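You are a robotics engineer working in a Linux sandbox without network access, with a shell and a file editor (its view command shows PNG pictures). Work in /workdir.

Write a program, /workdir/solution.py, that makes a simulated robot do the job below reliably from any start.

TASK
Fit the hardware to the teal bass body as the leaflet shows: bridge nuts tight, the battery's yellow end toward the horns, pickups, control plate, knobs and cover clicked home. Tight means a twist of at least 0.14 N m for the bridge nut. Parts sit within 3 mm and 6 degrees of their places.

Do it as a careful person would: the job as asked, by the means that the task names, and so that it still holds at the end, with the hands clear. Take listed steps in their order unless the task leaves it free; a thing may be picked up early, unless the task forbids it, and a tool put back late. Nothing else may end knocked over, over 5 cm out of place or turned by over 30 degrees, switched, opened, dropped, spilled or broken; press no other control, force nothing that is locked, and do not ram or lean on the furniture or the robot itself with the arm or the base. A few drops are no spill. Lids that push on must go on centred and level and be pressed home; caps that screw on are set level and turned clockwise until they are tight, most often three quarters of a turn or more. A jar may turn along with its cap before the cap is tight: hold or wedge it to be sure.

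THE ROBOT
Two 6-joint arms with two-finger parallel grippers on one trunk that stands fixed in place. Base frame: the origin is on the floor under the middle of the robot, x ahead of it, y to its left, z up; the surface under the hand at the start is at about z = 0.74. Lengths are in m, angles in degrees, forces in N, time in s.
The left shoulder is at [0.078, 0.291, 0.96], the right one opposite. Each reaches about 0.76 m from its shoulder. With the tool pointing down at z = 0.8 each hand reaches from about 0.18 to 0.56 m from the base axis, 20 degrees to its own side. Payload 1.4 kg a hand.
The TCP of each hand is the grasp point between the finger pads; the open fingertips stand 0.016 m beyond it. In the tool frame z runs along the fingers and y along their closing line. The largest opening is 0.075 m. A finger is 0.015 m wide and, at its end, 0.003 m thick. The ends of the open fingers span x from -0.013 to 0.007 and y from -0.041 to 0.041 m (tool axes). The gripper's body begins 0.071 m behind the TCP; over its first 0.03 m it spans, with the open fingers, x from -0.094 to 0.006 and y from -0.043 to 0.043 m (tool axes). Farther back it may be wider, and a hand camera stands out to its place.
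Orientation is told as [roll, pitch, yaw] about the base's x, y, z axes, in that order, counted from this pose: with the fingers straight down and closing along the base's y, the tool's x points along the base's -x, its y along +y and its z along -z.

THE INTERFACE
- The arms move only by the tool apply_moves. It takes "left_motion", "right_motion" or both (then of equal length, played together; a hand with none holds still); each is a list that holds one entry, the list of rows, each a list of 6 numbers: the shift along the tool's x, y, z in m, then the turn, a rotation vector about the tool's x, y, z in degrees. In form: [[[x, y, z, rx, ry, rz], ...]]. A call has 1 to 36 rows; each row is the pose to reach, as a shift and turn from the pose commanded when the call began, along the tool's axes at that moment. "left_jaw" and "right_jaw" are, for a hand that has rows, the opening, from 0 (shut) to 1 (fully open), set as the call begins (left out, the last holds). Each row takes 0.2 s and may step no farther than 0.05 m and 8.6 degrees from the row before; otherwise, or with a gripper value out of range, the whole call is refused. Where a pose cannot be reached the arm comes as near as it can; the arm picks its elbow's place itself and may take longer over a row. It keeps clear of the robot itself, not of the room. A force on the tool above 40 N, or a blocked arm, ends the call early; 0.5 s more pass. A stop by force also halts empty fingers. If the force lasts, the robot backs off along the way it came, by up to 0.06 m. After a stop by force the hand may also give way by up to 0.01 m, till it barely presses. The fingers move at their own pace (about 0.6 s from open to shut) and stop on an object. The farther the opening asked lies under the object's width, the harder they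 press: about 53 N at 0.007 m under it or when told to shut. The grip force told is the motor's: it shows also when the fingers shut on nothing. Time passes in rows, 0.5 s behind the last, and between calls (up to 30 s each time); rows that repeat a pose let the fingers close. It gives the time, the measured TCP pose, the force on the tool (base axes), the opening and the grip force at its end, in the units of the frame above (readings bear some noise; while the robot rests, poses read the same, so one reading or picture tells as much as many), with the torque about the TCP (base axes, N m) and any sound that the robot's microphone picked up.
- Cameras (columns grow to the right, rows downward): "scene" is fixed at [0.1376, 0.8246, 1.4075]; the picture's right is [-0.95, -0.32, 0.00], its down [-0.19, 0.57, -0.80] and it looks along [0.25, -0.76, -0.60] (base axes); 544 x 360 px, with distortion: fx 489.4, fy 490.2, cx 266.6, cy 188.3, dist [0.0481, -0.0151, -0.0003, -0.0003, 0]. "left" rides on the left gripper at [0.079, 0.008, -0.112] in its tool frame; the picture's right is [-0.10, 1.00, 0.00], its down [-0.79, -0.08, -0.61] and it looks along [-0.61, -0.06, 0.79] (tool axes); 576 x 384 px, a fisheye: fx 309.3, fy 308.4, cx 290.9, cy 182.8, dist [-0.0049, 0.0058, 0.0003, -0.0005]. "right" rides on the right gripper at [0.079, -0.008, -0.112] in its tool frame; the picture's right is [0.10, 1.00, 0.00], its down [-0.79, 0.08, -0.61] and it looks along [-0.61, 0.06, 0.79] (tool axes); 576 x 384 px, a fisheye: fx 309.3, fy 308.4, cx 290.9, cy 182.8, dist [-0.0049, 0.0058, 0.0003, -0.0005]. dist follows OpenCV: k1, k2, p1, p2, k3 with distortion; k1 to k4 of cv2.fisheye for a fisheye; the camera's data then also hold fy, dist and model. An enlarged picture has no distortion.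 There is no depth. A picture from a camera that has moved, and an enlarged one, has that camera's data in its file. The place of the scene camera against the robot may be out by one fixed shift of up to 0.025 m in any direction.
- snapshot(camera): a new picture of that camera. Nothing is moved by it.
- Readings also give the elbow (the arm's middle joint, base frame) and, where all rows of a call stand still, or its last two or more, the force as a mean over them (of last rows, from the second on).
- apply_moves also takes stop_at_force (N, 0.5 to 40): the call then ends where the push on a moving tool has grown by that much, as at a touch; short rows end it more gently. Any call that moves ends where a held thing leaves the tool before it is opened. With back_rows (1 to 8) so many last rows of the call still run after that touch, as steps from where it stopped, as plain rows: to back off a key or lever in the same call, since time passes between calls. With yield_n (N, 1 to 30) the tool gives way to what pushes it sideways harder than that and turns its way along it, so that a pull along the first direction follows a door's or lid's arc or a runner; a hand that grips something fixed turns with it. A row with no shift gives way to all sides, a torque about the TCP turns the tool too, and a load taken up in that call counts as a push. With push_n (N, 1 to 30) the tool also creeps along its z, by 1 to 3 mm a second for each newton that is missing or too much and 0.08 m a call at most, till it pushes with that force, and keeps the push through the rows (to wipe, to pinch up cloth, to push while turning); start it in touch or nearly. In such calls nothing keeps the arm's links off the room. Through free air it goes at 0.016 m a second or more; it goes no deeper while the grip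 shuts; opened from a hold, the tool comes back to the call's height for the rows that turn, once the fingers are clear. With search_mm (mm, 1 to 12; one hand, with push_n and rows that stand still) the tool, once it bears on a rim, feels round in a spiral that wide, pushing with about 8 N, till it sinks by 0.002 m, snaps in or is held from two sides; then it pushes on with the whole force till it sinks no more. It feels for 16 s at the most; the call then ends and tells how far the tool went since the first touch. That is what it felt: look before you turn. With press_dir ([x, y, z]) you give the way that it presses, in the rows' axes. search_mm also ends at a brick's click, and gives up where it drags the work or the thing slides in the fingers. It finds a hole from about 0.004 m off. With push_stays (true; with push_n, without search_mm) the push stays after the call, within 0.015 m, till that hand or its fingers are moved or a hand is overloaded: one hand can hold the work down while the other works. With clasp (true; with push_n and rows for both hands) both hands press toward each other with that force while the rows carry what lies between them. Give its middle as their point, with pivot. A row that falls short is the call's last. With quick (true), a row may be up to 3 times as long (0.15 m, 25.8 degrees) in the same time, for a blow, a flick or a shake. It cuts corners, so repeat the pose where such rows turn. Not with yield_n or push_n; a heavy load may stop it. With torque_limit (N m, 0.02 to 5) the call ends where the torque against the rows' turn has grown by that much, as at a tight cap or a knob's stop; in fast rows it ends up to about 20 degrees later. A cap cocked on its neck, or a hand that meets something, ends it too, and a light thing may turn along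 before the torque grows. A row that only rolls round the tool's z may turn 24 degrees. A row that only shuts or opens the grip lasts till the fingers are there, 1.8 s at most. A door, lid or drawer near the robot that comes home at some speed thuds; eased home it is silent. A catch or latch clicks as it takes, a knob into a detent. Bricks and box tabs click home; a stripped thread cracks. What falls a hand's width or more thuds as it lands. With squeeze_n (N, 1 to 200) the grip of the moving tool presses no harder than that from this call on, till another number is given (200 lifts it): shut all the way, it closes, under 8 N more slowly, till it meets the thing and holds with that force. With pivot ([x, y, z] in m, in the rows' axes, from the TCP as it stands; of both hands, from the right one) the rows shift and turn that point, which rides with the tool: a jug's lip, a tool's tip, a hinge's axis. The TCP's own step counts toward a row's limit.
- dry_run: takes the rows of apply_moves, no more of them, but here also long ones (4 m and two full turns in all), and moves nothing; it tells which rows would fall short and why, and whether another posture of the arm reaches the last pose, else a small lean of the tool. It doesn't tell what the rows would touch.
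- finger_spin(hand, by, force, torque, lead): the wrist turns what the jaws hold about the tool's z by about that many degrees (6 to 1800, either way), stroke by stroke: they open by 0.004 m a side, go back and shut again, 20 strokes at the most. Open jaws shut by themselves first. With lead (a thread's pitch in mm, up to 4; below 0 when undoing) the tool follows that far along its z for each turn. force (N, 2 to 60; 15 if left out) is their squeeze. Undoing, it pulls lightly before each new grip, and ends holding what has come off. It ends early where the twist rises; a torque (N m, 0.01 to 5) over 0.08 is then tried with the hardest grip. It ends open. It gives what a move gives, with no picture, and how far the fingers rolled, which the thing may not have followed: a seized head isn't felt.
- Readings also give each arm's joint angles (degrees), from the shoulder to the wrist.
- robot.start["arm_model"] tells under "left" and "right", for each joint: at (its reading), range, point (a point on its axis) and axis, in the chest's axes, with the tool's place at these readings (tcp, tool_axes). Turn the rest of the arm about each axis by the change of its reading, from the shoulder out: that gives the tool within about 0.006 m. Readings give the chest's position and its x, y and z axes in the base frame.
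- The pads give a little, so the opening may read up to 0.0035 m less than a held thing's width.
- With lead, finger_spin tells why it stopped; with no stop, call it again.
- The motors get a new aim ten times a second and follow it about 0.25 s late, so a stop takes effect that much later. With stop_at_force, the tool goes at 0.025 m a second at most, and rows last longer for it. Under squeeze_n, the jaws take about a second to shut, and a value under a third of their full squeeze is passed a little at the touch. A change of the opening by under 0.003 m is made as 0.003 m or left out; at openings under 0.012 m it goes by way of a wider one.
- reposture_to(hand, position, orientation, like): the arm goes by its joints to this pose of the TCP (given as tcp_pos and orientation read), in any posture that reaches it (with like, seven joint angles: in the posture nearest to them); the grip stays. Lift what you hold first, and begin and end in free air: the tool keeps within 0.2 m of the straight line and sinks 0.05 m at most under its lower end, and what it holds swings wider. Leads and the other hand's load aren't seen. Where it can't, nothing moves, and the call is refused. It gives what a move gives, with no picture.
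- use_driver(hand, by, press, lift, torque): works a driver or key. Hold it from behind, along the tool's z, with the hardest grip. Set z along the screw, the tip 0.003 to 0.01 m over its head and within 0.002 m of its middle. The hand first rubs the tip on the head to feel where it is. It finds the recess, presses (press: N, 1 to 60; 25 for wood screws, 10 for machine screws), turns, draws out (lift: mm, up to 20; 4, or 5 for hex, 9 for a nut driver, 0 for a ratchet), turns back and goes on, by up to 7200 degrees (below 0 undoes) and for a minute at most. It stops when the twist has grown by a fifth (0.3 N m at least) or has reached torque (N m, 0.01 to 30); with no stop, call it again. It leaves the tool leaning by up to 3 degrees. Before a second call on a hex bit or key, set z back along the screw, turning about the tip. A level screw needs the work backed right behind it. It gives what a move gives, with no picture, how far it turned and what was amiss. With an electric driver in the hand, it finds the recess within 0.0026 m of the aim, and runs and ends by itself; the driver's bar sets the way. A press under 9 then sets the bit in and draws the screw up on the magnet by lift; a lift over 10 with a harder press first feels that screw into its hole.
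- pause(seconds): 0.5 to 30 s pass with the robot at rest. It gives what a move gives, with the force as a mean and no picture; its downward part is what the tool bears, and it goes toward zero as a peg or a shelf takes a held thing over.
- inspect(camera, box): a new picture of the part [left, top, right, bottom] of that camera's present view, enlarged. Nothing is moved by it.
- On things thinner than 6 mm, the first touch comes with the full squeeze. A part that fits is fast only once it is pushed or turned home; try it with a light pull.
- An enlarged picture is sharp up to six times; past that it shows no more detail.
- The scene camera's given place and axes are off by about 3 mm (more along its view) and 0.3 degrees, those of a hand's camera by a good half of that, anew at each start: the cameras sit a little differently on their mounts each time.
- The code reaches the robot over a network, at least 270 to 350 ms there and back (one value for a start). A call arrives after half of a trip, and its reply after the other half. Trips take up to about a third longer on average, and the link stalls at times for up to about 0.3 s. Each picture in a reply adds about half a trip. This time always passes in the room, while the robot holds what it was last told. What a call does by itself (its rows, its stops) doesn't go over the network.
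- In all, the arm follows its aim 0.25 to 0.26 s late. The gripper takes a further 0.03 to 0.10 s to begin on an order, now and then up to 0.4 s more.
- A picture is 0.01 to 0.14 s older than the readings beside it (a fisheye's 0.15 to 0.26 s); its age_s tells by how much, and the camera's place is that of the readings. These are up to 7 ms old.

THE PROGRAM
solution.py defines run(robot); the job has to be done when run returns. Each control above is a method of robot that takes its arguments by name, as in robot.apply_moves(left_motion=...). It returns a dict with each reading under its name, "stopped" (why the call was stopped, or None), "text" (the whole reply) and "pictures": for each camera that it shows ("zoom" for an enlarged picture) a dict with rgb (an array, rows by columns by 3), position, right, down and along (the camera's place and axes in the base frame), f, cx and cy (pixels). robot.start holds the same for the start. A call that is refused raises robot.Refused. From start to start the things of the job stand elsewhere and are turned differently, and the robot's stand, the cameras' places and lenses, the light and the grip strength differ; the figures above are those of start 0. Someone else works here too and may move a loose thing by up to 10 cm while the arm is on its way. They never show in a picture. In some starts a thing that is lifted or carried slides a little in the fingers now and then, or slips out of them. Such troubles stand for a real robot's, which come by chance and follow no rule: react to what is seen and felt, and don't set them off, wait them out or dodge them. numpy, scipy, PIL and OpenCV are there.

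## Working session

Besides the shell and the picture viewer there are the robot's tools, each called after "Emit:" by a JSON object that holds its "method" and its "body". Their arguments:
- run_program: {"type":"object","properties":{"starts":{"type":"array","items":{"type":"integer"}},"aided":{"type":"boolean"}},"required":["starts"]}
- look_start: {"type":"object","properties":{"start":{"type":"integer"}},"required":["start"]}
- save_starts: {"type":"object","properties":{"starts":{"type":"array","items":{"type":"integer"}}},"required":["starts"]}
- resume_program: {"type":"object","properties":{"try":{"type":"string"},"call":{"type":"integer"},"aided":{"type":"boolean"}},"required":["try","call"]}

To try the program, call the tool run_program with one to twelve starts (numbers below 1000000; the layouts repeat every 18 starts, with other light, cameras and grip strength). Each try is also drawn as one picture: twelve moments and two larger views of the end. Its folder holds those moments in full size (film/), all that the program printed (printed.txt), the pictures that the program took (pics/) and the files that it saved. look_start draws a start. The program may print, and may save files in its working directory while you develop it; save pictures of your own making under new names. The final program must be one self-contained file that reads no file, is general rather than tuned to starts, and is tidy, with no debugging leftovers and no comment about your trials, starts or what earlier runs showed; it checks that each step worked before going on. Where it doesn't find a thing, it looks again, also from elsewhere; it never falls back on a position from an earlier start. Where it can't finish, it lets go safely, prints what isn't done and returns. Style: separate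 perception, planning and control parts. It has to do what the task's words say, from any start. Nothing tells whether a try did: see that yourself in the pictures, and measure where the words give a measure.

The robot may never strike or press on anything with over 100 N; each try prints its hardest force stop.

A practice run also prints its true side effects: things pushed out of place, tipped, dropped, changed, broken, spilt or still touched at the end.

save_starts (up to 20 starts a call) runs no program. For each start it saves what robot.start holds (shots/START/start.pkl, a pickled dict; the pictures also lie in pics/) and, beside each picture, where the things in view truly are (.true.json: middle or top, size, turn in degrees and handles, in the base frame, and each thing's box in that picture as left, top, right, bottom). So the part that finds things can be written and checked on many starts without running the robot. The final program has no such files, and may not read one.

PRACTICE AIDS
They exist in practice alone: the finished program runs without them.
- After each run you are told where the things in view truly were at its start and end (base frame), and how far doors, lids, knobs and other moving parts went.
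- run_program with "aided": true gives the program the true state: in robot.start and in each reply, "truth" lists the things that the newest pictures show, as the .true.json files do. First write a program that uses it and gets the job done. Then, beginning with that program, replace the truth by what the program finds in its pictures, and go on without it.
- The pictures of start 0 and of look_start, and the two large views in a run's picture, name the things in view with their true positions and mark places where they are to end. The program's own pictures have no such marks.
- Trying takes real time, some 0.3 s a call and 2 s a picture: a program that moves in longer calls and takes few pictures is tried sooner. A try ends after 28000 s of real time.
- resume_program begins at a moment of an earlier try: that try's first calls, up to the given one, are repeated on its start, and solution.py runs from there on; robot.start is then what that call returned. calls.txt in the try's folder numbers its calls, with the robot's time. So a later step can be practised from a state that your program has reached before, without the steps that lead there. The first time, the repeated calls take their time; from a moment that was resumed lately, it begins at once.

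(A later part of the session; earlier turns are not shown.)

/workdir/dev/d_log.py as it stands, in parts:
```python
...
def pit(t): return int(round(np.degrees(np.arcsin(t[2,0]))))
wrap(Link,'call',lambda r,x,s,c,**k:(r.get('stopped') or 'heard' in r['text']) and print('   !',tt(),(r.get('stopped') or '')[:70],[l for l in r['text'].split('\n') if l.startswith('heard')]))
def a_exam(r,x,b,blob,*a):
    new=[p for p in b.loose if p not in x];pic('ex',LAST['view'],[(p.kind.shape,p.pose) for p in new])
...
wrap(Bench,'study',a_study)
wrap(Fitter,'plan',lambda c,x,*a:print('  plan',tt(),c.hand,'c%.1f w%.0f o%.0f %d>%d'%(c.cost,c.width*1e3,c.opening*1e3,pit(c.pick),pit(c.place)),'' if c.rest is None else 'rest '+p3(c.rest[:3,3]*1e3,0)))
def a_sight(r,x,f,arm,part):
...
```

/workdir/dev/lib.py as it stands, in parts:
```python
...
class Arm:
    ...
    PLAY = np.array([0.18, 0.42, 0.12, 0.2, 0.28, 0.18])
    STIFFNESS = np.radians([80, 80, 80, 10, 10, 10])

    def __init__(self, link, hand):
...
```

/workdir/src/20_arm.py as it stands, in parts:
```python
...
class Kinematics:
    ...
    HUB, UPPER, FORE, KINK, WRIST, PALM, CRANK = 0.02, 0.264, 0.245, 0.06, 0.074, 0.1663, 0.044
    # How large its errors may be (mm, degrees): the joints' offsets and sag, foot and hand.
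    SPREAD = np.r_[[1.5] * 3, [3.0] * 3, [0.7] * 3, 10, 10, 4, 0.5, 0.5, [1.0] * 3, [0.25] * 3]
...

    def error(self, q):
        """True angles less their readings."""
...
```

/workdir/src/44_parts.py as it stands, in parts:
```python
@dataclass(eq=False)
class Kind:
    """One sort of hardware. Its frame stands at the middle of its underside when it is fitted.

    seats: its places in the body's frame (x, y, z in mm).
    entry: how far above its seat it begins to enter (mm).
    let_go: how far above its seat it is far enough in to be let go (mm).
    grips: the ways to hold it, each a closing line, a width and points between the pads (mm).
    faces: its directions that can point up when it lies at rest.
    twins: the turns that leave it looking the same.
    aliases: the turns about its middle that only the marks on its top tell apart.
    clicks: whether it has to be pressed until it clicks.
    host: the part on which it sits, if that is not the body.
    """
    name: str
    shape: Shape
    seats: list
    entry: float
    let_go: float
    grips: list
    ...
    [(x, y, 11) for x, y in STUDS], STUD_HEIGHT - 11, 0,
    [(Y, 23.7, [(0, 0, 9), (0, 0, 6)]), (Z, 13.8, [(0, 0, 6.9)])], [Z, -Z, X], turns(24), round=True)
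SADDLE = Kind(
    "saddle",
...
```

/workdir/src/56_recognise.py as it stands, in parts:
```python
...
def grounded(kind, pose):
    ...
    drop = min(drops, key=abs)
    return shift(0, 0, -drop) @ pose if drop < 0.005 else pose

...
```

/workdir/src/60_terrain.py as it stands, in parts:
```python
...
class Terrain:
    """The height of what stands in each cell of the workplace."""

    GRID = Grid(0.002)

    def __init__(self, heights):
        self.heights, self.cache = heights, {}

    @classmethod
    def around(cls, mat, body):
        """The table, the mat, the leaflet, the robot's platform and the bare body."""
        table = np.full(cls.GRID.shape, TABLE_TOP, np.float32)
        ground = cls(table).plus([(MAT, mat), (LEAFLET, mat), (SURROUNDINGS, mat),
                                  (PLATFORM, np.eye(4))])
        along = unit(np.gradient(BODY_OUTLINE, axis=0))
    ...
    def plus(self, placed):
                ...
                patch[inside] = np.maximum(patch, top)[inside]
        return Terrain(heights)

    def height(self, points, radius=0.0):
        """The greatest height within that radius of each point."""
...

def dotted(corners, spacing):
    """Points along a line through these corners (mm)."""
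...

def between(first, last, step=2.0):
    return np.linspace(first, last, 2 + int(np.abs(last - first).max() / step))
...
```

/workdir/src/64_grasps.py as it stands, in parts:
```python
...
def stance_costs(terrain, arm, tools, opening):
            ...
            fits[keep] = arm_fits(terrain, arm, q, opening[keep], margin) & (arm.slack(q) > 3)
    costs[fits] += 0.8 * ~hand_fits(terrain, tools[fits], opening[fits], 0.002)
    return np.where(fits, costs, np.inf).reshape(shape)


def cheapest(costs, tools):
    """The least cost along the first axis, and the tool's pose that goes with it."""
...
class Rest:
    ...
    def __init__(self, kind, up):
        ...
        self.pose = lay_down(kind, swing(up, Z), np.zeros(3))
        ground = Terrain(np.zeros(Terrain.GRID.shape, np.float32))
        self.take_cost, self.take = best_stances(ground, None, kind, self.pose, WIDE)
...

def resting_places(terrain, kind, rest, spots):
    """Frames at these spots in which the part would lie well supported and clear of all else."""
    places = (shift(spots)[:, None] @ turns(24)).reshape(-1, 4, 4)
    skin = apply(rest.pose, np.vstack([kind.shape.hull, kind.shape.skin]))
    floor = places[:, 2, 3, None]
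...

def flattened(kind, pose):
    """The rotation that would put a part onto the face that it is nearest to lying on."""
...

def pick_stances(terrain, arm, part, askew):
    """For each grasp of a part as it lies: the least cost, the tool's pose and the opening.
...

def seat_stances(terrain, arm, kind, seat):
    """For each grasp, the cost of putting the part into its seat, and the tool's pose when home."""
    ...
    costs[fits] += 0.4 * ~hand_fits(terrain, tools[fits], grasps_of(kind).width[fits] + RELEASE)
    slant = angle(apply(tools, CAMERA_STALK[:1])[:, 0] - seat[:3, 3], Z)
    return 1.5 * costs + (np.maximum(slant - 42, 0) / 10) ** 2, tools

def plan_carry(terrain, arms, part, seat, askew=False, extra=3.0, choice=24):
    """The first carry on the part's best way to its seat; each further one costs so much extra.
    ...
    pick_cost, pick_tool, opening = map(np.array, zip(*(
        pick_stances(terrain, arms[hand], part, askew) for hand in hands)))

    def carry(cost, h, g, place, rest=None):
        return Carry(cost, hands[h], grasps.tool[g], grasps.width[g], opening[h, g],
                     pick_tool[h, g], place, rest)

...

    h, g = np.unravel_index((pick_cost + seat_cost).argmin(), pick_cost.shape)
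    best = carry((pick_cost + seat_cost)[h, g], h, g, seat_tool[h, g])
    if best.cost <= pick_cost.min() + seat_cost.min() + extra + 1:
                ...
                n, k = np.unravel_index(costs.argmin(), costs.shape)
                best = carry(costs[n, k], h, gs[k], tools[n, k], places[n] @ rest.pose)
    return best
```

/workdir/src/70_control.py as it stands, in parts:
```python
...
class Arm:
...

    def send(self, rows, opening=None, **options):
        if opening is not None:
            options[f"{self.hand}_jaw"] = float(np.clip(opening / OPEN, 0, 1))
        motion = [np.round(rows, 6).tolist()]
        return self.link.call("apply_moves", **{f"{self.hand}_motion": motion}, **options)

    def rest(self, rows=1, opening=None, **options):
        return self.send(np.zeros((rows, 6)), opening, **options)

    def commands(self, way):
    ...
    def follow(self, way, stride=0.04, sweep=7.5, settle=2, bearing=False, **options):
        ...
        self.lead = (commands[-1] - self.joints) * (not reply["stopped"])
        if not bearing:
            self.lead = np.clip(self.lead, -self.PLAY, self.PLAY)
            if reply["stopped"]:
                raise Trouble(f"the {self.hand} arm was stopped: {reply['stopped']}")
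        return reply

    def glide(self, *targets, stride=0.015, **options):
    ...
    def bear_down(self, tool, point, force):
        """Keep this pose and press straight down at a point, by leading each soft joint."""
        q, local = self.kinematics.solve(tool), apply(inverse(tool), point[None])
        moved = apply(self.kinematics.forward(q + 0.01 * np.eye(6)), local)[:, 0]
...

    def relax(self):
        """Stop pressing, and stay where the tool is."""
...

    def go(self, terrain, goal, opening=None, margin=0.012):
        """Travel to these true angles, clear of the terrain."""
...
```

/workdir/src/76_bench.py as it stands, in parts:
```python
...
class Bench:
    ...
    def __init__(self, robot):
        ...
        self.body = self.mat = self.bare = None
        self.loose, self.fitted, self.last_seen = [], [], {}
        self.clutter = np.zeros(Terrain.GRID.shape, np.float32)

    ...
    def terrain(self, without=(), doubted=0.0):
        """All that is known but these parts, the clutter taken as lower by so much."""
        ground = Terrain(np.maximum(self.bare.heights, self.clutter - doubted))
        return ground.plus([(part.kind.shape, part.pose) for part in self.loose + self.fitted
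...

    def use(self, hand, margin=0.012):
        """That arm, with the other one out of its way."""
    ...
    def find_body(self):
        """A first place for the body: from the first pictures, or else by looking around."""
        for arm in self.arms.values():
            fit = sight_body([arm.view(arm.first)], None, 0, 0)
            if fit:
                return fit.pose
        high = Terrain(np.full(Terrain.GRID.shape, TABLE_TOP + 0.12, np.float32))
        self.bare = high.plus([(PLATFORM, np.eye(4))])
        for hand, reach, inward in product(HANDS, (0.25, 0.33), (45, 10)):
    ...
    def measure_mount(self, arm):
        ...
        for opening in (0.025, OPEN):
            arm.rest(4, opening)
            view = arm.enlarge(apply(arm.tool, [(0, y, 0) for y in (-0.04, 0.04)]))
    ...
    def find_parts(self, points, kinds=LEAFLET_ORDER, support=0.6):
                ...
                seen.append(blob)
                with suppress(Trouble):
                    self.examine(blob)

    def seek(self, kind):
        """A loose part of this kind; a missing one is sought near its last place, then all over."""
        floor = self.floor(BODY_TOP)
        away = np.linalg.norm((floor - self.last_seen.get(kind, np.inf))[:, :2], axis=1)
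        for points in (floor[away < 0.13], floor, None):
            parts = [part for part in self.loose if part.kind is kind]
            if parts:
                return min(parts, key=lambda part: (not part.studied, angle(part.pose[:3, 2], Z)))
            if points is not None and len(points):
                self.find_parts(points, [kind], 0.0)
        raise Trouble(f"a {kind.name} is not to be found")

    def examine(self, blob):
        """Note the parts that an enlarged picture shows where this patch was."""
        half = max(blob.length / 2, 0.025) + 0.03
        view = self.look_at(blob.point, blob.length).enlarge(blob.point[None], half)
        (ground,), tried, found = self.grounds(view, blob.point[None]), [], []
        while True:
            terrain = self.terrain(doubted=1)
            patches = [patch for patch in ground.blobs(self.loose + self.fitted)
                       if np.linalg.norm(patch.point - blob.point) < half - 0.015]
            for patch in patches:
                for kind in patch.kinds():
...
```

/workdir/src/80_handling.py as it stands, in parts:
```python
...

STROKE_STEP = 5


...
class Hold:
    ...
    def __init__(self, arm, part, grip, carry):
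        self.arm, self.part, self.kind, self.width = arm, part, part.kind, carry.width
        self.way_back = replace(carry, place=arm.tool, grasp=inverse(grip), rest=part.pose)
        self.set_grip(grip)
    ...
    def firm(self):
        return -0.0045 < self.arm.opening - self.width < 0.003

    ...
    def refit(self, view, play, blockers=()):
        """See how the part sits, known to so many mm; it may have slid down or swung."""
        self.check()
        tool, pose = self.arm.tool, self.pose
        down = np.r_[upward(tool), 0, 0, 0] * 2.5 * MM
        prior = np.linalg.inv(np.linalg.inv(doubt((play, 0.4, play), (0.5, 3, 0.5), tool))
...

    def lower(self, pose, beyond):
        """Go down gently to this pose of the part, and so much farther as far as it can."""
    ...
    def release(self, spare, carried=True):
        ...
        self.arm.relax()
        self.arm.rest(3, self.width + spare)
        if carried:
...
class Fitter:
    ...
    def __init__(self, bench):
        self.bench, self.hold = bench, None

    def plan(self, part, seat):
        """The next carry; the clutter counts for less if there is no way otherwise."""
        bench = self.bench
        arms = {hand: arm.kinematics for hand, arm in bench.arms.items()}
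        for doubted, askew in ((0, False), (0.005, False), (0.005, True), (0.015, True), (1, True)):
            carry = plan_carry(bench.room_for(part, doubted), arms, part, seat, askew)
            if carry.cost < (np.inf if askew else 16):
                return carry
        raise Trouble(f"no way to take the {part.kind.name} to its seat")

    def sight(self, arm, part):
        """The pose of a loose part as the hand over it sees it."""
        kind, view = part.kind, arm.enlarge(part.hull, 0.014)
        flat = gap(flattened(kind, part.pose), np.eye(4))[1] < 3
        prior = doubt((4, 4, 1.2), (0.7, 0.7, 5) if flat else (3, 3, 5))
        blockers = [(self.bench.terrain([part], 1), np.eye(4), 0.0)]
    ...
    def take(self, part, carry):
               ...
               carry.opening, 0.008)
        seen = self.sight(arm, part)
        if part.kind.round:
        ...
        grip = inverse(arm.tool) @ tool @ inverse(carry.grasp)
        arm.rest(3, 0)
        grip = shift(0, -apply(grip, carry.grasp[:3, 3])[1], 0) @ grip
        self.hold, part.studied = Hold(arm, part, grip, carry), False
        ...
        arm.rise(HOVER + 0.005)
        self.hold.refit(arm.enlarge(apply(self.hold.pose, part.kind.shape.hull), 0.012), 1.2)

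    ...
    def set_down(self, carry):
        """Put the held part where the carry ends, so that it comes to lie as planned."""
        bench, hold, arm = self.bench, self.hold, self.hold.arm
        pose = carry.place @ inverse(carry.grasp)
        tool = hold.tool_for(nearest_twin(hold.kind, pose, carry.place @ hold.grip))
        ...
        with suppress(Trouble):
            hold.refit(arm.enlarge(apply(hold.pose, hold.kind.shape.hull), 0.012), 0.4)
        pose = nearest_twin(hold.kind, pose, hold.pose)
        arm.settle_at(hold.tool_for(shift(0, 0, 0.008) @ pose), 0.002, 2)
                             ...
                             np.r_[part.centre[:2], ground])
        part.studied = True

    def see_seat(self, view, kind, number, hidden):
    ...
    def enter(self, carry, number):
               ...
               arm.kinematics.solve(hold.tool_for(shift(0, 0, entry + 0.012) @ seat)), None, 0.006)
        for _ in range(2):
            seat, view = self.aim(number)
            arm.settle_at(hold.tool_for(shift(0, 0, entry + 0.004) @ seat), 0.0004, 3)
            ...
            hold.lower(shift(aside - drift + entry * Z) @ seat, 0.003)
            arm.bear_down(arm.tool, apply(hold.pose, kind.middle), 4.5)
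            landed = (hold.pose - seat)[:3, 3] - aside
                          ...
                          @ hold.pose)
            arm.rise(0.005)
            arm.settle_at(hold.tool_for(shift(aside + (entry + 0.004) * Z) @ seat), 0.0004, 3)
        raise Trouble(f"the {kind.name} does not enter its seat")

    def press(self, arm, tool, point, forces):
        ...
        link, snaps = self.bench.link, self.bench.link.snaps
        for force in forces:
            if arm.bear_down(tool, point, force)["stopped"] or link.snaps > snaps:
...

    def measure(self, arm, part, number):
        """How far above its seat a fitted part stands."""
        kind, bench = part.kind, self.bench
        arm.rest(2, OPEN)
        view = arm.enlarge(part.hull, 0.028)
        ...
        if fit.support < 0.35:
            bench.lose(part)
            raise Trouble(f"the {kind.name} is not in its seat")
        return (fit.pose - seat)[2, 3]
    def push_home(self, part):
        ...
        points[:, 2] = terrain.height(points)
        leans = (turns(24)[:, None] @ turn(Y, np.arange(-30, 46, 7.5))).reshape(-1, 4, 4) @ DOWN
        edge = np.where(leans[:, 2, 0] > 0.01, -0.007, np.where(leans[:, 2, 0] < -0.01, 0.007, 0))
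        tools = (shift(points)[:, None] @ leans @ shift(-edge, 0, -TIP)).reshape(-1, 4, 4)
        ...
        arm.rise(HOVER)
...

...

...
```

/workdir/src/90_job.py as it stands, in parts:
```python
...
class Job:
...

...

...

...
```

```bash
cd /workdir && cp -r src /tmp/src_ctx7 && python3 - <<'EOF'
import re
def sub(path, old, new, count=1):
    t=open(path).read()
    assert t.count(old)>=1, (path, old)
    assert count!=1 or t.count(old)==1, (path, old, t.count(old))
    open(path,'w').write(t.replace(old,new))
open('dev/ed.py','w').write('''def sub(path, old, new, count=1):
    path='/workdir/'+path
    t=open(path).read()
    assert t.count(old)==count, (path, old, t.count(old))
    open(path,'w').write(t.replace(old,new))
def between(path, first, last, new):
    """replace from the start of `first` up to (not including) `last`"""
    path='/workdir/'+path
    t=open(path).read()
    assert t.count(first)==1, (path, first, t.count(first))
    a=t.index(first);b=len(t) if last is None else t.index(last,a)
    open(path,'w').write(t[:a]+new+t[b:])
''')
EOF
cd dev && python3 - <<'EOF'
from ed import *
# ---- kinematics: pressing
sub('src/20_arm.py','''    # How large its errors may be''','''    STIFFNESS = np.radians([80, 80, 80, 10, 10, 10])
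    # How large its errors may be''')
sub('src/20_arm.py','''    def error(self, q):''','''    def pressing(self, tools, points, force):
        """The angles to aim at, so that the soft joints press each tool down at its point."""
        q, local = self.solve(tools), apply(inverse(tools), points[:, None])
        moved = self.forward(q[:, None] + 0.01 * np.eye(6))[..., 2, :]
        sunk = points[:, 2:] - (moved[..., :3] * local).sum(-1) - moved[..., 3]
        return q + force * sunk / np.radians(0.01) / self.STIFFNESS

    def error(self, q):''')
# ---- terrain
sub('src/60_terrain.py','''    """The height of what stands in each cell of the workplace."""

    GRID = Grid(0.002)

    def __init__(self, heights):
        self.heights, self.cache = heights, {}
''','''    """The height of what stands in each cell of the workplace, and tool poses that fared ill."""

    GRID = Grid(0.002)

    def __init__(self, heights, shunned=()):
        self.heights, self.shunned, self.cache = heights, shunned, {}

    @classmethod
    def flat(cls, height):
        return cls(np.full(cls.GRID.shape, height, np.float32))
''')
sub('src/60_terrain.py','''        table = np.full(cls.GRID.shape, TABLE_TOP, np.float32)
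        ground = cls(table).plus([(MAT, mat), (LEAFLET, mat), (SURROUNDINGS, mat),
                                  (PLATFORM, np.eye(4))])''','''        ground = cls.flat(TABLE_TOP).plus([(MAT, mat), (LEAFLET, mat), (SURROUNDINGS, mat),
                                           (PLATFORM, np.eye(4))])''')
sub('src/60_terrain.py','''        return Terrain(heights)

    def height(''','''        return Terrain(heights, self.shunned)

    def height(''')
sub('src/60_terrain.py','''def dotted(corners''','''ROBOT_ITSELF = Terrain.flat(0).plus([(PLATFORM, np.eye(4))])


def dotted(corners''')
sub('src/60_terrain.py','''def between(first, last, step=2.0):''','''def can_press(arm, tools, points, force=27):
    """Whether the robot would let its arm aim far enough beyond each pose to press that hard."""
    return arm_fits(ROBOT_ITSELF, arm, arm.pressing(tools, points, force), 0.03)


def between(first, last, step=2.0):''')
# ---- grasps
sub('src/64_grasps.py','''    costs[fits] += 0.8 * ~hand_fits(terrain, tools[fits], opening[fits], 0.002)
''','''    costs[fits] += 0.8 * ~hand_fits(terrain, tools[fits], opening[fits], 0.002)
    for pose in terrain.shunned:
        near = np.linalg.norm((tools - pose)[:, :3, 3], axis=1) < 0.03
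        costs += 3 * near * np.exp(-2 * ((tools - pose)[:, :3, :3] ** 2).sum((1, 2)))
''')
sub('src/64_grasps.py','''def cheapest(costs, tools):''','''def approach(terrain, arm, tool, opening):
    """The angles at the lowest pose over this one from which the hand can safely come down."""
    q = arm.solve(np.array([hovering(tool, HOVER + more) for more in (0, 0.015, 0.03, 0.045)]))
    return q[np.argmax(arm_fits(terrain, arm, q, opening, 0.008))]


def cheapest(costs, tools):''')
sub('src/64_grasps.py','Terrain(np.zeros(Terrain.GRID.shape, np.float32))','Terrain.flat(0)')
sub('src/64_grasps.py','''def resting_places(terrain, kind, rest, spots):
    """Frames at these spots in which the part would lie well supported and clear of all else."""
    places = (shift(spots)[:, None] @ turns(24)).reshape(-1, 4, 4)
    skin = apply(rest.pose, np.vstack([kind.shape.hull, kind.shape.skin]))''','''def resting_places(terrain, kind, pose, spots):
    """Frames at these spots in which the part, posed so, lies well supported and clear of all."""
    places = (shift(spots)[:, None] @ turns(24)).reshape(-1, 4, 4)
    skin = apply(pose, np.vstack([kind.shape.hull, kind.shape.skin]))''')
sub('src/64_grasps.py','resting_places(terrain, kind, rest, spots)','resting_places(terrain, kind, rest.pose, spots)')
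between('src/64_grasps.py','''@dataclass
class Carry:''','def flattened','''@dataclass
class Carry:
    """Take a part with the tool at one pose and bring it to another, where it then lies so.

    The risk is that of the taking. A rough carry only pinches the part, whatever its faces.
    """
    cost: float
    risk: float
    hand: str
    grasp: np.ndarray
    width: float
    opening: float
    pick: np.ndarray
    place: np.ndarray
    rest: np.ndarray = None
    rough: bool = False


''')
between('src/64_grasps.py','def pick_stances','def seat_stances','''def pick_stances(terrain, arm, part):
    """For each grasp of a part as it lies: the least cost, the tool's pose and the opening."""
    grasps = grasps_of(part.kind)
    openings = np.minimum(grasps.width + [[WIDE], [NARROW]], OPEN)
    costs, tools = map(np.array, zip(*(
        best_stances(terrain, arm, part.kind, part.pose, opening - grasps.width)
        for opening in openings)))
    costs = costs + grasps.cost + [[0], [1]]
    return *cheapest(costs, tools), cheapest(costs, openings)[1]


''')
sub('src/64_grasps.py','''    slant = angle(''','''    if kind.clicks:
        points = np.tile(apply(seat, kind.middle), (fits.sum(), 1))
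        costs[fits] += 0.4 * ~can_press(arm, tools[fits], points)
    slant = angle(''')
sub('src/64_grasps.py','part, seat, askew=False, extra','part, seat, extra')
sub('src/64_grasps.py','pick_stances(terrain, arms[hand], part, askew)','pick_stances(terrain, arms[hand], part)')
sub('src/64_grasps.py','''        return Carry(cost, hands[h], grasps.tool[g], grasps.width[g], opening[h, g],
                     pick_tool[h, g], place, rest)''','''        return Carry(cost, pick_cost[h, g], hands[h], grasps.tool[g], grasps.width[g],
                     opening[h, g], pick_tool[h, g], place, rest)''')
sub('src/64_grasps.py','''                best = carry(costs[n, k], h, gs[k], tools[n, k], places[n] @ rest.pose)
    return best
''','''                best = carry(costs[n, k], h, gs[k], tools[n, k], places[n] @ rest.pose)
    return best if np.isfinite(best.cost) else None


def leaning_tools(pitches, rolls=(0,)):
    """Orientations of the tool all round the vertical, pitched and rolled by these angles."""
    leans = turns(24)[:, None, None] @ turn(X, rolls)[:, None] @ turn(Y, pitches) @ DOWN
    return leans.reshape(-1, 4, 4)


def pinches(part):
    """Poses of the tool in which the pads close on a part about its middle, whatever its faces."""
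    shape, rows = part.kind.shape, []
    points = apply(part.pose, np.vstack([shape.point, shape.skin]))
    leans = shift(part.centre) @ leaning_tools(np.arange(-60, 61, 10), (0, -15, 15, -30, 30))
    local = apply(inverse(leans), points).astype(np.float32)
    for aside, bite in product((0, -0.004, 0.004), (-0.006, -0.002, 0.002, 0.006)):
        x, y, z = np.moveaxis(local - np.float32([aside, 0, bite - TIP]), -1, 0)
        inside = np.minimum(np.minimum(0.015 - z, 0.007 - x), 0.81 * (x + 0.0176 - 0.715 * z))
        sides = [[np.where(inside > rim, side * y, -1).max(1) for side in (1, -1)]
                 for rim in (0, -0.0025, 0.0025)]
        width, loose, tight = np.sum(sides, 1)
        touches = [(inside > 0) & (side * y > far[:, None] - 0.0012)
                   for side, far in zip((1, -1), sides[0])]
        one, other = (np.stack([(touch * x).sum(1), (touch * z).sum(1)], -1)
                      / np.maximum(touch.sum(1), 1)[:, None] for touch in touches)
        skew = np.linalg.norm(one - other, axis=1) / np.maximum(width, MM)
        lever = np.linalg.norm((one + other) / 2 + [aside, bite - TIP], axis=1)
        cost = (loose - tight) / 0.003 + (skew / 0.35) ** 2 + lever / 0.008
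        tools = leans @ shift(aside, (sides[0][0] - sides[0][1]) / 2, bite - TIP)
        good = (width > 0.008) & (width < OPEN - 0.008) & (cost < 5)
        rows.append((tools[good], width[good] + MM, cost[good]))
    return Grasps(*(np.concatenate(column) for column in zip(*rows)))


def plan_pinch(terrain, arms, part):
    """A rough carry that sets a part which lies awkwardly down in the open, as it lay."""
    kind, found, options = part.kind, pinches(part), []
    around = terrain.plus([(kind.shape, part.pose)])
    for (hand, arm), spare in product(arms.items(), (0.007, 0.012, 0.02)):
        openings = np.minimum(found.width + spare, OPEN)
        risks = stance_costs(around, arm, found.tool, openings) + found.cost + 0.008 / spare + 1
        options += [(risks[k], hand, k, openings[k]) for k in np.argsort(risks)[:8]
                    if np.isfinite(risks[k])]
    lying = lay_down(kind, flattened(kind, part.pose) @ spin(part.pose), np.zeros(3))
    places = resting_places(terrain, kind, lying, free_spots(terrain))
    foot = shift(*-part.centre[:2], -part.hull[:, 2].min())
    for (risk, hand, k, opening), drop in product(sorted(options), (0.001, 0.005, 0.01)):
        tools = places @ shift(0, 0, drop) @ foot @ found.tool[k]
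        costs = stance_costs(terrain, arms[hand], tools, min(found.width[k] + WIDE, OPEN))
        if np.isfinite(costs).any():
            n = costs.argmin()
            return Carry(risk + costs[n], risk, hand, inverse(part.pose) @ found.tool[k],
                         found.width[k], opening, found.tool[k], tools[n], places[n] @ lying, True)
    return None
''')
sub('src/44_parts.py','''    [(Y, 23.7, [(0, 0, 9), (0, 0, 6)]), (Z, 13.8, [(0, 0, 6.9)])], [Z, -Z, X], turns(24), round=True)''','''    [(Y, 23.7, [(0, 0, 9), (0, 0, 6)]), (Z, 13.8, [(0, 0, 6.9)])], [Z, -Z, X], turns(24),
    round=True, host=BRIDGE)''')
EOF
python3 build.py && cat > t9.py <<'EOF'
from st import *
import time
def both(b,p,name):
    arms={h:a.kinematics for h,a in b.arms.items()};seat=b.body@p.kind.seat(1 if p.kind is NUT else 0)
    for d in (0,):
        T=b.room_for(p,d);t=time.time()
        c=plan_carry(T,arms,p,seat);t1=time.time();e=plan_pinch(T,arms,p)
        print(name,d,c and (show(c),round(c.risk,1)),'|',e and (show(e),round(e.risk,1),'roll %.0f'%np.degrees(np.arcsin(e.pick[2,1])),e.grasp[:3,1].round(2),(apply(e.grasp,[0,0,TIP])*1e3).round(1)),'%.1f %.1f s'%(t1-t,time.time()-t1))
b=state('2314.9');p=[p for p in b.loose if p.kind is BATTERY][0];both(b,p,'bat')
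for dx,dy in((.003,.003),(.026,.012)):
    q=copy(p);p.pose=shift(dx,dy,0)@p.pose;both(b,p,'bat');p.pose=q.pose
b=state('1093.2');p=[p for p in b.loose if p.kind is NUT][0];both(b,p,'nut')
p.pose=lay_down(NUT,turn(X,180),np.array([.647,.429,TABLE_TOP]));both(b,p,'nut edge')
EOF
python3 t9.py
```

```text
bat 0 ('right c10.1 w17 o23 -52>-52 [385. -29. 792.]', np.float64(3.0)) | ('right c4.8 w49 o69 -50>-50 [385. -29. 792.]', np.float64(3.9), 'roll 0', array([ 0.91, -0.41, -0.  ]), array([-2.2, -3.4, 14.8])) 3.7 1.4 s
bat 0 ('left cinf w17 o28 0>0 ', np.float64(inf)) | ('right c4.9 w49 o69 -50>-50 [385. -29. 792.]', np.float64(4.0), 'roll 0', array([ 0.91, -0.41, -0.  ]), array([-2.2, -3.4, 14.8])) 0.1 1.3 s
bat 0 ('left cinf w17 o28 0>0 ', np.float64(inf)) | None 0.1 1.4 s
nut 0 ('left c11.0 w24 o35 -44>23 [379. 286. 764.]', np.float64(4.2)) | ('left c2.7 w27 o47 -30>-30 [433. 289. 766.]', np.float64(2.4), 'roll 0', array([ 0.76, -0.54,  0.36]), array([ 2.2,  4.9, 11.7])) 7.3 1.9 s
nut edge 0 ('left cinf w24 o35 0>0 ', np.float64(inf)) | ('left c7.1 w21 o33 10>10 [385. 121. 806.]', np.float64(6.1), 'roll 15', array([ 0.93,  0.25, -0.26]), array([-1.1, -4. ,  4.7])) 0.9 1.6 s
```

```bash
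cd /workdir/dev && python3 - <<'EOF'
from ed import *
sub('src/64_grasps.py','''    h, g = np.unravel_index((pick_cost + seat_cost).argmin(), pick_cost.shape)
''','''    if not np.isfinite(pick_cost.min() + seat_cost.min()):
        return None
    h, g = np.unravel_index((pick_cost + seat_cost).argmin(), pick_cost.shape)
''')
# ---- control
sub('src/70_control.py','''    STIFFNESS = np.radians([80, 80, 80, 10, 10, 10])
''','')
sub('src/70_control.py','''    def send(self, rows, opening=None, **options):
        if opening is not None:
            options[f"{self.hand}_jaw"] = float(np.clip(opening / OPEN, 0, 1))
        motion = [np.round(rows, 6).tolist()]
        return self.link.call("apply_moves", **{f"{self.hand}_motion": motion}, **options)

    def rest(self, rows=1, opening=None, **options):
        return self.send(np.zeros((rows, 6)), opening, **options)
''','''    def send(self, rows, rehearse=False, **options):
        motion = {f"{self.hand}_motion": [np.round(rows, 6).tolist()]}
        if rehearse and "fall short" in self.link.call("dry_run", **motion)["text"]:
            raise Trouble(f"the {self.hand} arm would fall short")
        return self.link.call("apply_moves", **motion, **options)

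    def set_jaw(self, opening, rows=2, squeeze=200):
        jaw = {f"{self.hand}_jaw": float(np.clip(opening / OPEN, 0, 1))}
        self.send(np.zeros((rows, 6)), squeeze_n=squeeze, **jaw)
''')
sub('src/70_control.py','''        if not bearing:
            self.lead = np.clip(self.lead, -self.PLAY, self.PLAY)
            if reply["stopped"]:
                raise Trouble(f"the {self.hand} arm was stopped: {reply['stopped']}")
        return reply
''','''        if not bearing or "out of reach" in reply["text"]:
            self.lead = np.clip(self.lead, -self.PLAY, self.PLAY)
        if reply["stopped"] and not bearing:
            raise Trouble(f"the {self.hand} arm was stopped: {reply['stopped']}")
        return reply
''')
between('src/70_control.py','''        q, local = self.kinematics.solve(tool), apply(inverse(tool), point[None])''','    def relax','''        return self.follow(self.kinematics.pressing(tool[None], point[None], force), 0.008, 2.5, 3,
                           bearing=True, rehearse=force > 5)

''')
between('src/70_control.py','''    def go(self, terrain''',None,'''    def is_clear(self, terrain, margin):
        return arm_fits(terrain, self.kinematics, self.angles[None], self.opening, margin,
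                        self.load)[0]

    def back_off(self, terrain, margin=0.015):
        """Draw the hand up until it is so far from the terrain."""
        for _ in range(4):
            if self.is_clear(terrain, margin):
                break
            tools = [hovering(self.tool, 0.025), self.tool @ shift(0, 0, -0.025)]
            tool = max(tools, key=lambda tool: min(
                self.kinematics.slack(self.kinematics.solve(tool)), 2.5))
            with suppress(Trouble):
                self.glide(tool)

    def go(self, terrain, goal, opening=None, margin=0.012):
        """Travel to these true angles, clear of the terrain."""
        if not np.isfinite(goal).all():
            raise Trouble("a pose is out of reach")
        self.back_off(terrain, 0.006)
        if opening is not None and abs(opening - self.opening) > 0.003:
            self.set_jaw(opening)
        for room in (margin, margin / 3):
            way = plan_route(terrain, self.kinematics, self.angles, goal, self.opening, self.load,
                             room)
            if way:
                self.follow(np.vstack([between(a, b) for a, b in zip(way, way[1:])]))
                return
        raise Trouble(f"no clear way for the {self.hand} arm")


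''')
# ---- bench
sub('src/76_bench.py','''        self.loose, self.fitted, self.last_seen = [], [], {}
        self.clutter = np.zeros(Terrain.GRID.shape, np.float32)''','''        self.loose, self.fitted, self.last_seen, self.shunned = [], [], {}, []
        self.clutter = Terrain.flat(0).heights''')
sub('src/76_bench.py','Terrain(np.maximum(self.bare.heights, self.clutter - doubted))','Terrain(np.maximum(self.bare.heights, self.clutter - doubted), self.shunned)')
sub('src/76_bench.py','''    def use(self, hand''','''    def loosen(self, part):
        """Note that a part lies loose about where it was thought to be."""
        self.lose(part)
        self.loose.append(Part(part.kind, part.pose, part.support))

    def use(self, hand''')
sub('src/76_bench.py','''        for arm in self.arms.values():
            fit = sight_body([arm.view(arm.first)], None, 0, 0)
            if fit:
                return fit.pose
        high = Terrain(np.full(Terrain.GRID.shape, TABLE_TOP + 0.12, np.float32))
        self.bare = high.plus([(PLATFORM, np.eye(4))])''','''        for arm in self.arms.values():
            fit = sight_body([arm.snapshot()], None, 0, 0)
            if fit:
                return fit.pose
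        self.bare = Terrain.flat(TABLE_TOP + 0.12).plus([(PLATFORM, np.eye(4))])''')
sub('src/76_bench.py','"""A first place for the body: from the first pictures, or else by looking around."""','"""A first place for the body: from where the hands are, or else by looking around."""')
sub('src/76_bench.py','arm.rest(4, opening)','arm.set_jaw(opening, 4)')
sub('src/56_recognise.py','''    return shift(0, 0, -drop) @ pose if drop < 0.005 else pose''','''    return shift(0, 0, -drop) @ pose if abs(drop) < 0.005 or drops[0] < 0 else pose''')
# ---- handling
H='src/80_handling.py'
sub(H,'''        self.arm, self.part, self.kind, self.width = arm, part, part.kind, carry.width
''','''        self.arm, self.part, self.kind, self.rough = arm, part, part.kind, carry.rough
        self.width = arm.opening if carry.rough else carry.width
''')
sub(H,'''        return -0.0045 < self.arm.opening - self.width < 0.003''','''        least = max(0.005, self.width / 3) if self.rough else self.width - 0.0045
        return least < self.arm.opening < self.width + 0.003''')
sub(H,'''        self.check()
        tool, pose = self.arm.tool, self.pose
''','''        self.check()
        tool, pose = self.arm.tool, self.pose
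''')
sub(H,'''    def lower(self, pose, beyond):''','''    def look(self, play):
        """Make sure of the part in the fingers; how a pinched one sits is left open."""
        self.check()
        if not self.rough:
            self.refit(self.arm.enlarge(apply(self.pose, self.kind.shape.hull), 0.012), play)

    def lower(self, pose, beyond):''')
sub(H,'self.arm.rest(3, self.width + spare)','self.arm.set_jaw(self.width + spare, 3)')
sub(H,'self.bench, self.hold = bench, None','self.bench, self.hold, self.stance = bench, None, None')
between(H,'''    def plan(self, part, seat):''','    def sight(','''    def plan(self, part, seat):
        """The next carry; the clutter counts for less if there is no safe way otherwise."""
        bench, best, least = self.bench, None, np.inf
        arms = {hand: arm.kinematics for hand, arm in bench.arms.items()}
        for doubted, risk in ((0, 0), (0.005, 1), (0.015, 4), (1, 6)):
            terrain = bench.room_for(part, doubted)
            for rough in (False, True):
                if least > 5 + risk:
                    carry = (plan_pinch(terrain, arms, part) if rough
                             else plan_carry(terrain, arms, part, seat))
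                    if carry and carry.risk + risk + 2 * rough < least:
                        best, least = carry, carry.risk + risk + 2 * rough
        return best

''')
between(H,'''        bench = self.bench
        arm = bench.use(carry.hand)
''','''        seen = self.sight(arm, part)''','''        bench, self.stance = self.bench, carry.pick
        arm, terrain = bench.use(carry.hand), bench.terrain(doubted=0.015)
        arm.go(terrain, approach(terrain, arm.kinematics, carry.pick, carry.opening),
               carry.opening, 0.008)
''')
sub(H,'''        arm.rest(3, 0)
        grip =''','''        arm.set_jaw(0, 3, 200 * part.kind.size + 4 if carry.rough else 200)
        grip =''')
sub(H,'''        self.hold.refit(arm.enlarge(apply(self.hold.pose, part.kind.shape.hull), 0.012), 1.2)''','''        self.hold.look(1.2)''')
sub(H,'''            hold.refit(arm.enlarge(apply(hold.pose, hold.kind.shape.hull), 0.012), 0.4)
''','''            hold.look(0.4)
        hold.check()
''')
sub(H,'''        bench, hold, arm = self.bench, self.hold, self.hold.arm
        pose = carry.place''','''        bench, hold, arm, self.stance = self.bench, self.hold, self.hold.arm, carry.place
        pose = carry.place''')
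sub(H,'''        part.studied = True
''','''        part.studied = not carry.rough
''')
between(H,'''        for _ in range(2):
            seat, view = self.aim(number)''','''            arm.bear_down(arm.tool, apply(hold.pose''','''        seat, _ = self.aim(number)
        arm.settle_at(hold.tool_for(shift(0, 0, entry + HOP + MM) @ seat), 0.0004, 3)
        seat, _ = self.aim(number)
        drift = np.zeros(3)
        for attempt in range(24):
            aside = 0.45 * MM * np.sqrt(max(attempt - 2, 0)) * turn(Z, 137 * attempt)[:3, 0]
            if kind is NUT and attempt % 6 == 1:
                aside = 0.0055 * arm.tool[:3, 1]  # on the stud's tip, to tell its height
            arm.settle_at(hold.tool_for(shift(aside + (entry + HOP) * Z) @ seat), 0.0004, 3)
            hold.lower(shift(aside - drift + entry * Z) @ seat, 0.003)
''')
sub(H,'''            arm.rise(0.005)
            arm.settle_at(hold.tool_for(shift(aside + (entry + 0.004) * Z) @ seat), 0.0004, 3)
''','''            arm.rise(HOP + MM)
''')
sub(H,'STROKE_STEP = 5\n','STROKE_STEP, HOP = 5, 0.005\n')
between(H,'''        for force in forces:''','''    def measure(''','''        with suppress(Trouble):
            for force in forces:
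                if arm.bear_down(tool, point, force)["stopped"] or link.snaps > snaps:
                    break
        arm.relax()
        return link.snaps > snaps

    def insert(self, carry, number):
        """Put the held part into its seat, as deep as the fingers can take it, and let go."""
        bench, hold, arm, kind = self.bench, self.hold, self.hold.arm, self.hold.kind
        snaps, self.stance = bench.link.snaps, carry.place
        seat = self.enter(carry, number)
        pose = shift(0, 0, (seat - hold.pose)[2, 3] + 0.006 * (kind is NUT)) @ hold.pose
        tool, point = hold.tool_for(pose), apply(pose, kind.middle)
        if kind is NUT or hand_fits(bench.room_for(hold.part, 1), tool[None],
                                    hold.width + RELEASE)[0]:
            hold.lower(pose, 0.004)
            self.press(arm, tool, point, CLICK_FORCES if kind.clicks else (4,))
        else:
            hold.lower(shift(0, 0, kind.let_go * MM) @ pose, 0.0)
        self.let_go(RELEASE + MM, bench.fitted)
        hold.part.pose, hold.part.number = bench.body @ kind.seat(number), number
        hold.part.fast = kind is not NUT and (bench.link.snaps > snaps or not kind.clicks)

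''')
sub(H,'STROKE_STEP, HOP = 5, 0.005\n','STROKE_STEP, HOP, CLICK_FORCES = 5, 0.005, (10, 18, 26, 33)\n')
sub(H,'arm.rest(2, OPEN)','arm.back_off(bench.terrain(doubted=1), 0.003)\n        arm.set_jaw(OPEN)')
sub(H,'''            bench.lose(part)
            raise Trouble(f"the {kind.name} is not in its seat")''','''            bench.loosen(part)
            raise Trouble(f"the {kind.name} is not in its seat")''')
sub(H,'''        leans = (turns(24)[:, None] @ turn(Y, np.arange(-30, 46, 7.5))).reshape(-1, 4, 4) @ DOWN
''','''        leans = leaning_tools(np.arange(-30, 46, 7.5))
''')
between(H,'''        costs = {hand: stance_costs(terrain, arm.kinematics, shift(0, 0, 0.004)''','''        arm.go(terrain, arm.kinematics.solve(hovering(tool, 0.025))''','''        points, costs = np.repeat(points, len(leans), 0), {}
        for hand, arm in bench.arms.items():
            costs[hand] = stance_costs(terrain, arm.kinematics, shift(0, 0, 0.004) @ tools, 0.0)
            fits = np.isfinite(costs[hand])
            costs[hand][fits] += 5 * ~can_press(arm.kinematics, tools[fits], points[fits])
        hand = min(HANDS, key=lambda hand: costs[hand].min())
        best = costs[hand].argmin()
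        if not np.isfinite(costs[hand][best]):
            raise Trouble(f"no way to press the {kind.name}")
        arm, tool, point = bench.use(hand), tools[best], points[best]
        bench.shunned.append(tool)
''')
sub(H,'(10, 18, 26, 33) if kind.clicks else (8,)','CLICK_FORCES if kind.clicks else (8,)')
sub(H,'arm.rest(2, width + 0.008)','arm.set_jaw(width + 0.008)',2)
sub(H,'arm.rest(3, 0)','arm.set_jaw(0, 3)')
between(H,'''    def recover(self):''',None,'''    def recover(self):
        """After a mishap: put back what is still held, and get both hands open and clear."""
        bench, hold = self.bench, self.hold
        if self.stance is not None:
            bench.shunned.append(self.stance)
        if hold and hold.firm:
            if hold.part in bench.loose:
                bench.loose.remove(hold.part)
            with suppress(Trouble):
                hold.arm.relax()
                hold.arm.back_off(bench.terrain(doubted=1))
                self.set_down(hold.way_back)
                hold.part.studied = False
        if self.hold:
            self.give_up()
        for arm in bench.arms.values():
            with suppress(Trouble):
                arm.relax()
                arm.back_off(bench.terrain(doubted=0.015))
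        self.stance = None

    def give_up(self):
        """Open the fingers where they are, after lowering what they may still hold."""
        bench, hold, arm = self.bench, self.hold, self.hold.arm
        self.hold, taken, held = None, hold.part not in bench.loose, arm.opening > 0.004
        if taken and held:
            hull = apply(hold.pose, hold.kind.shape.hull)
            drop = (hull[:, 2] - bench.terrain(doubted=1).height(hull)).min()
            with suppress(Trouble):
                arm.glide(shift(0, 0, -max(drop, 0)) @ arm.tool, stride=0.006, bearing=True)
        hold.release(max(arm.opening - hold.width, 0) + WIDE, taken)
        if taken:
            (bench.loosen if held else bench.lose)(hold.part)


''')
sub('src/90_job.py','''            self.todo.pop(0)
''','''            self.todo.pop(0)
            self.bench.shunned.clear()
''')
sub('src/90_job.py','ATTEMPTS = 7','ATTEMPTS = 10')
sub(H,'''            carry = self.plan(part, bench.body @ kind.seat(number))
''','''            carry = self.plan(part, bench.body @ kind.seat(number))
            if not carry:
                raise Trouble(f"no way to take the {kind.name} to its seat")
''')
sub('dev/d_log.py',"lambda c,x,*a:print('  plan',tt(),c.hand,'c%.1f w%.0f o%.0f %d>%d'%(c.cost,c.width*1e3,c.opening*1e3,pit(c.pick),pit(c.place)),","lambda c,x,*a:c and print('  plan',tt(),c.hand,'ROUGH'*c.rough,'c%.1f r%.1f w%.0f o%.0f %d>%d'%(c.cost,c.risk,c.width*1e3,c.opening*1e3,pit(c.pick),pit(c.place)),")
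sub('dev/d_log.py',"(r.get('stopped') or 'heard' in r['text']) and print('   !',tt(),(r.get('stopped') or '')[:70],[l for l in r['text'].split('\\n') if l.startswith('heard')])","(r.get('stopped') or 'heard' in r['text'] or 'short' in r['text']) and print('   !',tt(),(r.get('stopped') or '')[:70],[l[:170] for l in r['text'].split('\\n') if l.startswith('heard') or 'short' in l])")
EOF
grep -n "\.rest(" ../src/*.py; python3 build.py; python3 names.py; grep -n "CHECKPOINT inventory" ../runs/035_start*/log.txt; grep -m1 "^find" ../runs/035_start41/log.txt | cut -c1-900
```

```text
undefined {}
unused []
unused attrs []
long [481, 609, 613, 972, 1094, 1098, 1146, 1269, 1342, 1560, 2480, 2574]
../runs/035_start36/log.txt:29:CHECKPOINT inventory call 127 t 418.4
../runs/035_start37/log.txt:25:CHECKPOINT inventory call 113 t 353.3
../runs/035_start38/log.txt:26:CHECKPOINT inventory call 127 t 384.4
../runs/035_start39/log.txt:32:CHECKPOINT inventory call 130 t 402.2
../runs/035_start40/log.txt:22:CHECKPOINT inventory call 116 t 339.9
../runs/035_start41/log.txt:31:CHECKPOINT inventory call 137 t 382.1
find 949 missing {} exams 27 [136|338] ['control plate (479 -331 767) T78 s0.76', 'wide pickup (647 -369 768) T0 s0.86', 'battery cover (587 -370 759) T3 s0.78', 'battery (654 -263 765) T0 s0.65', 'knob (537 -249 762) T0 s0.66', 'slim pickup (326 -355 762) T90 s0.78', 'bridge (409 253 758) T0 s0.71', 'saddle (669 254 762) T0 s0.59', 'bridge nut (379 355 759) T1 s0.74', 'saddle (562 273 762) T0 s0.73', 'saddle (495 341 762) T1 s0.61', 'saddle (613 320 762) T1 s0.59', 'bridge nut (300 116 749) T21 s0.60', 'knob (424 -443 750) T178 s0.62', 'knob (538 -445 750) T178 s0.69']
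```

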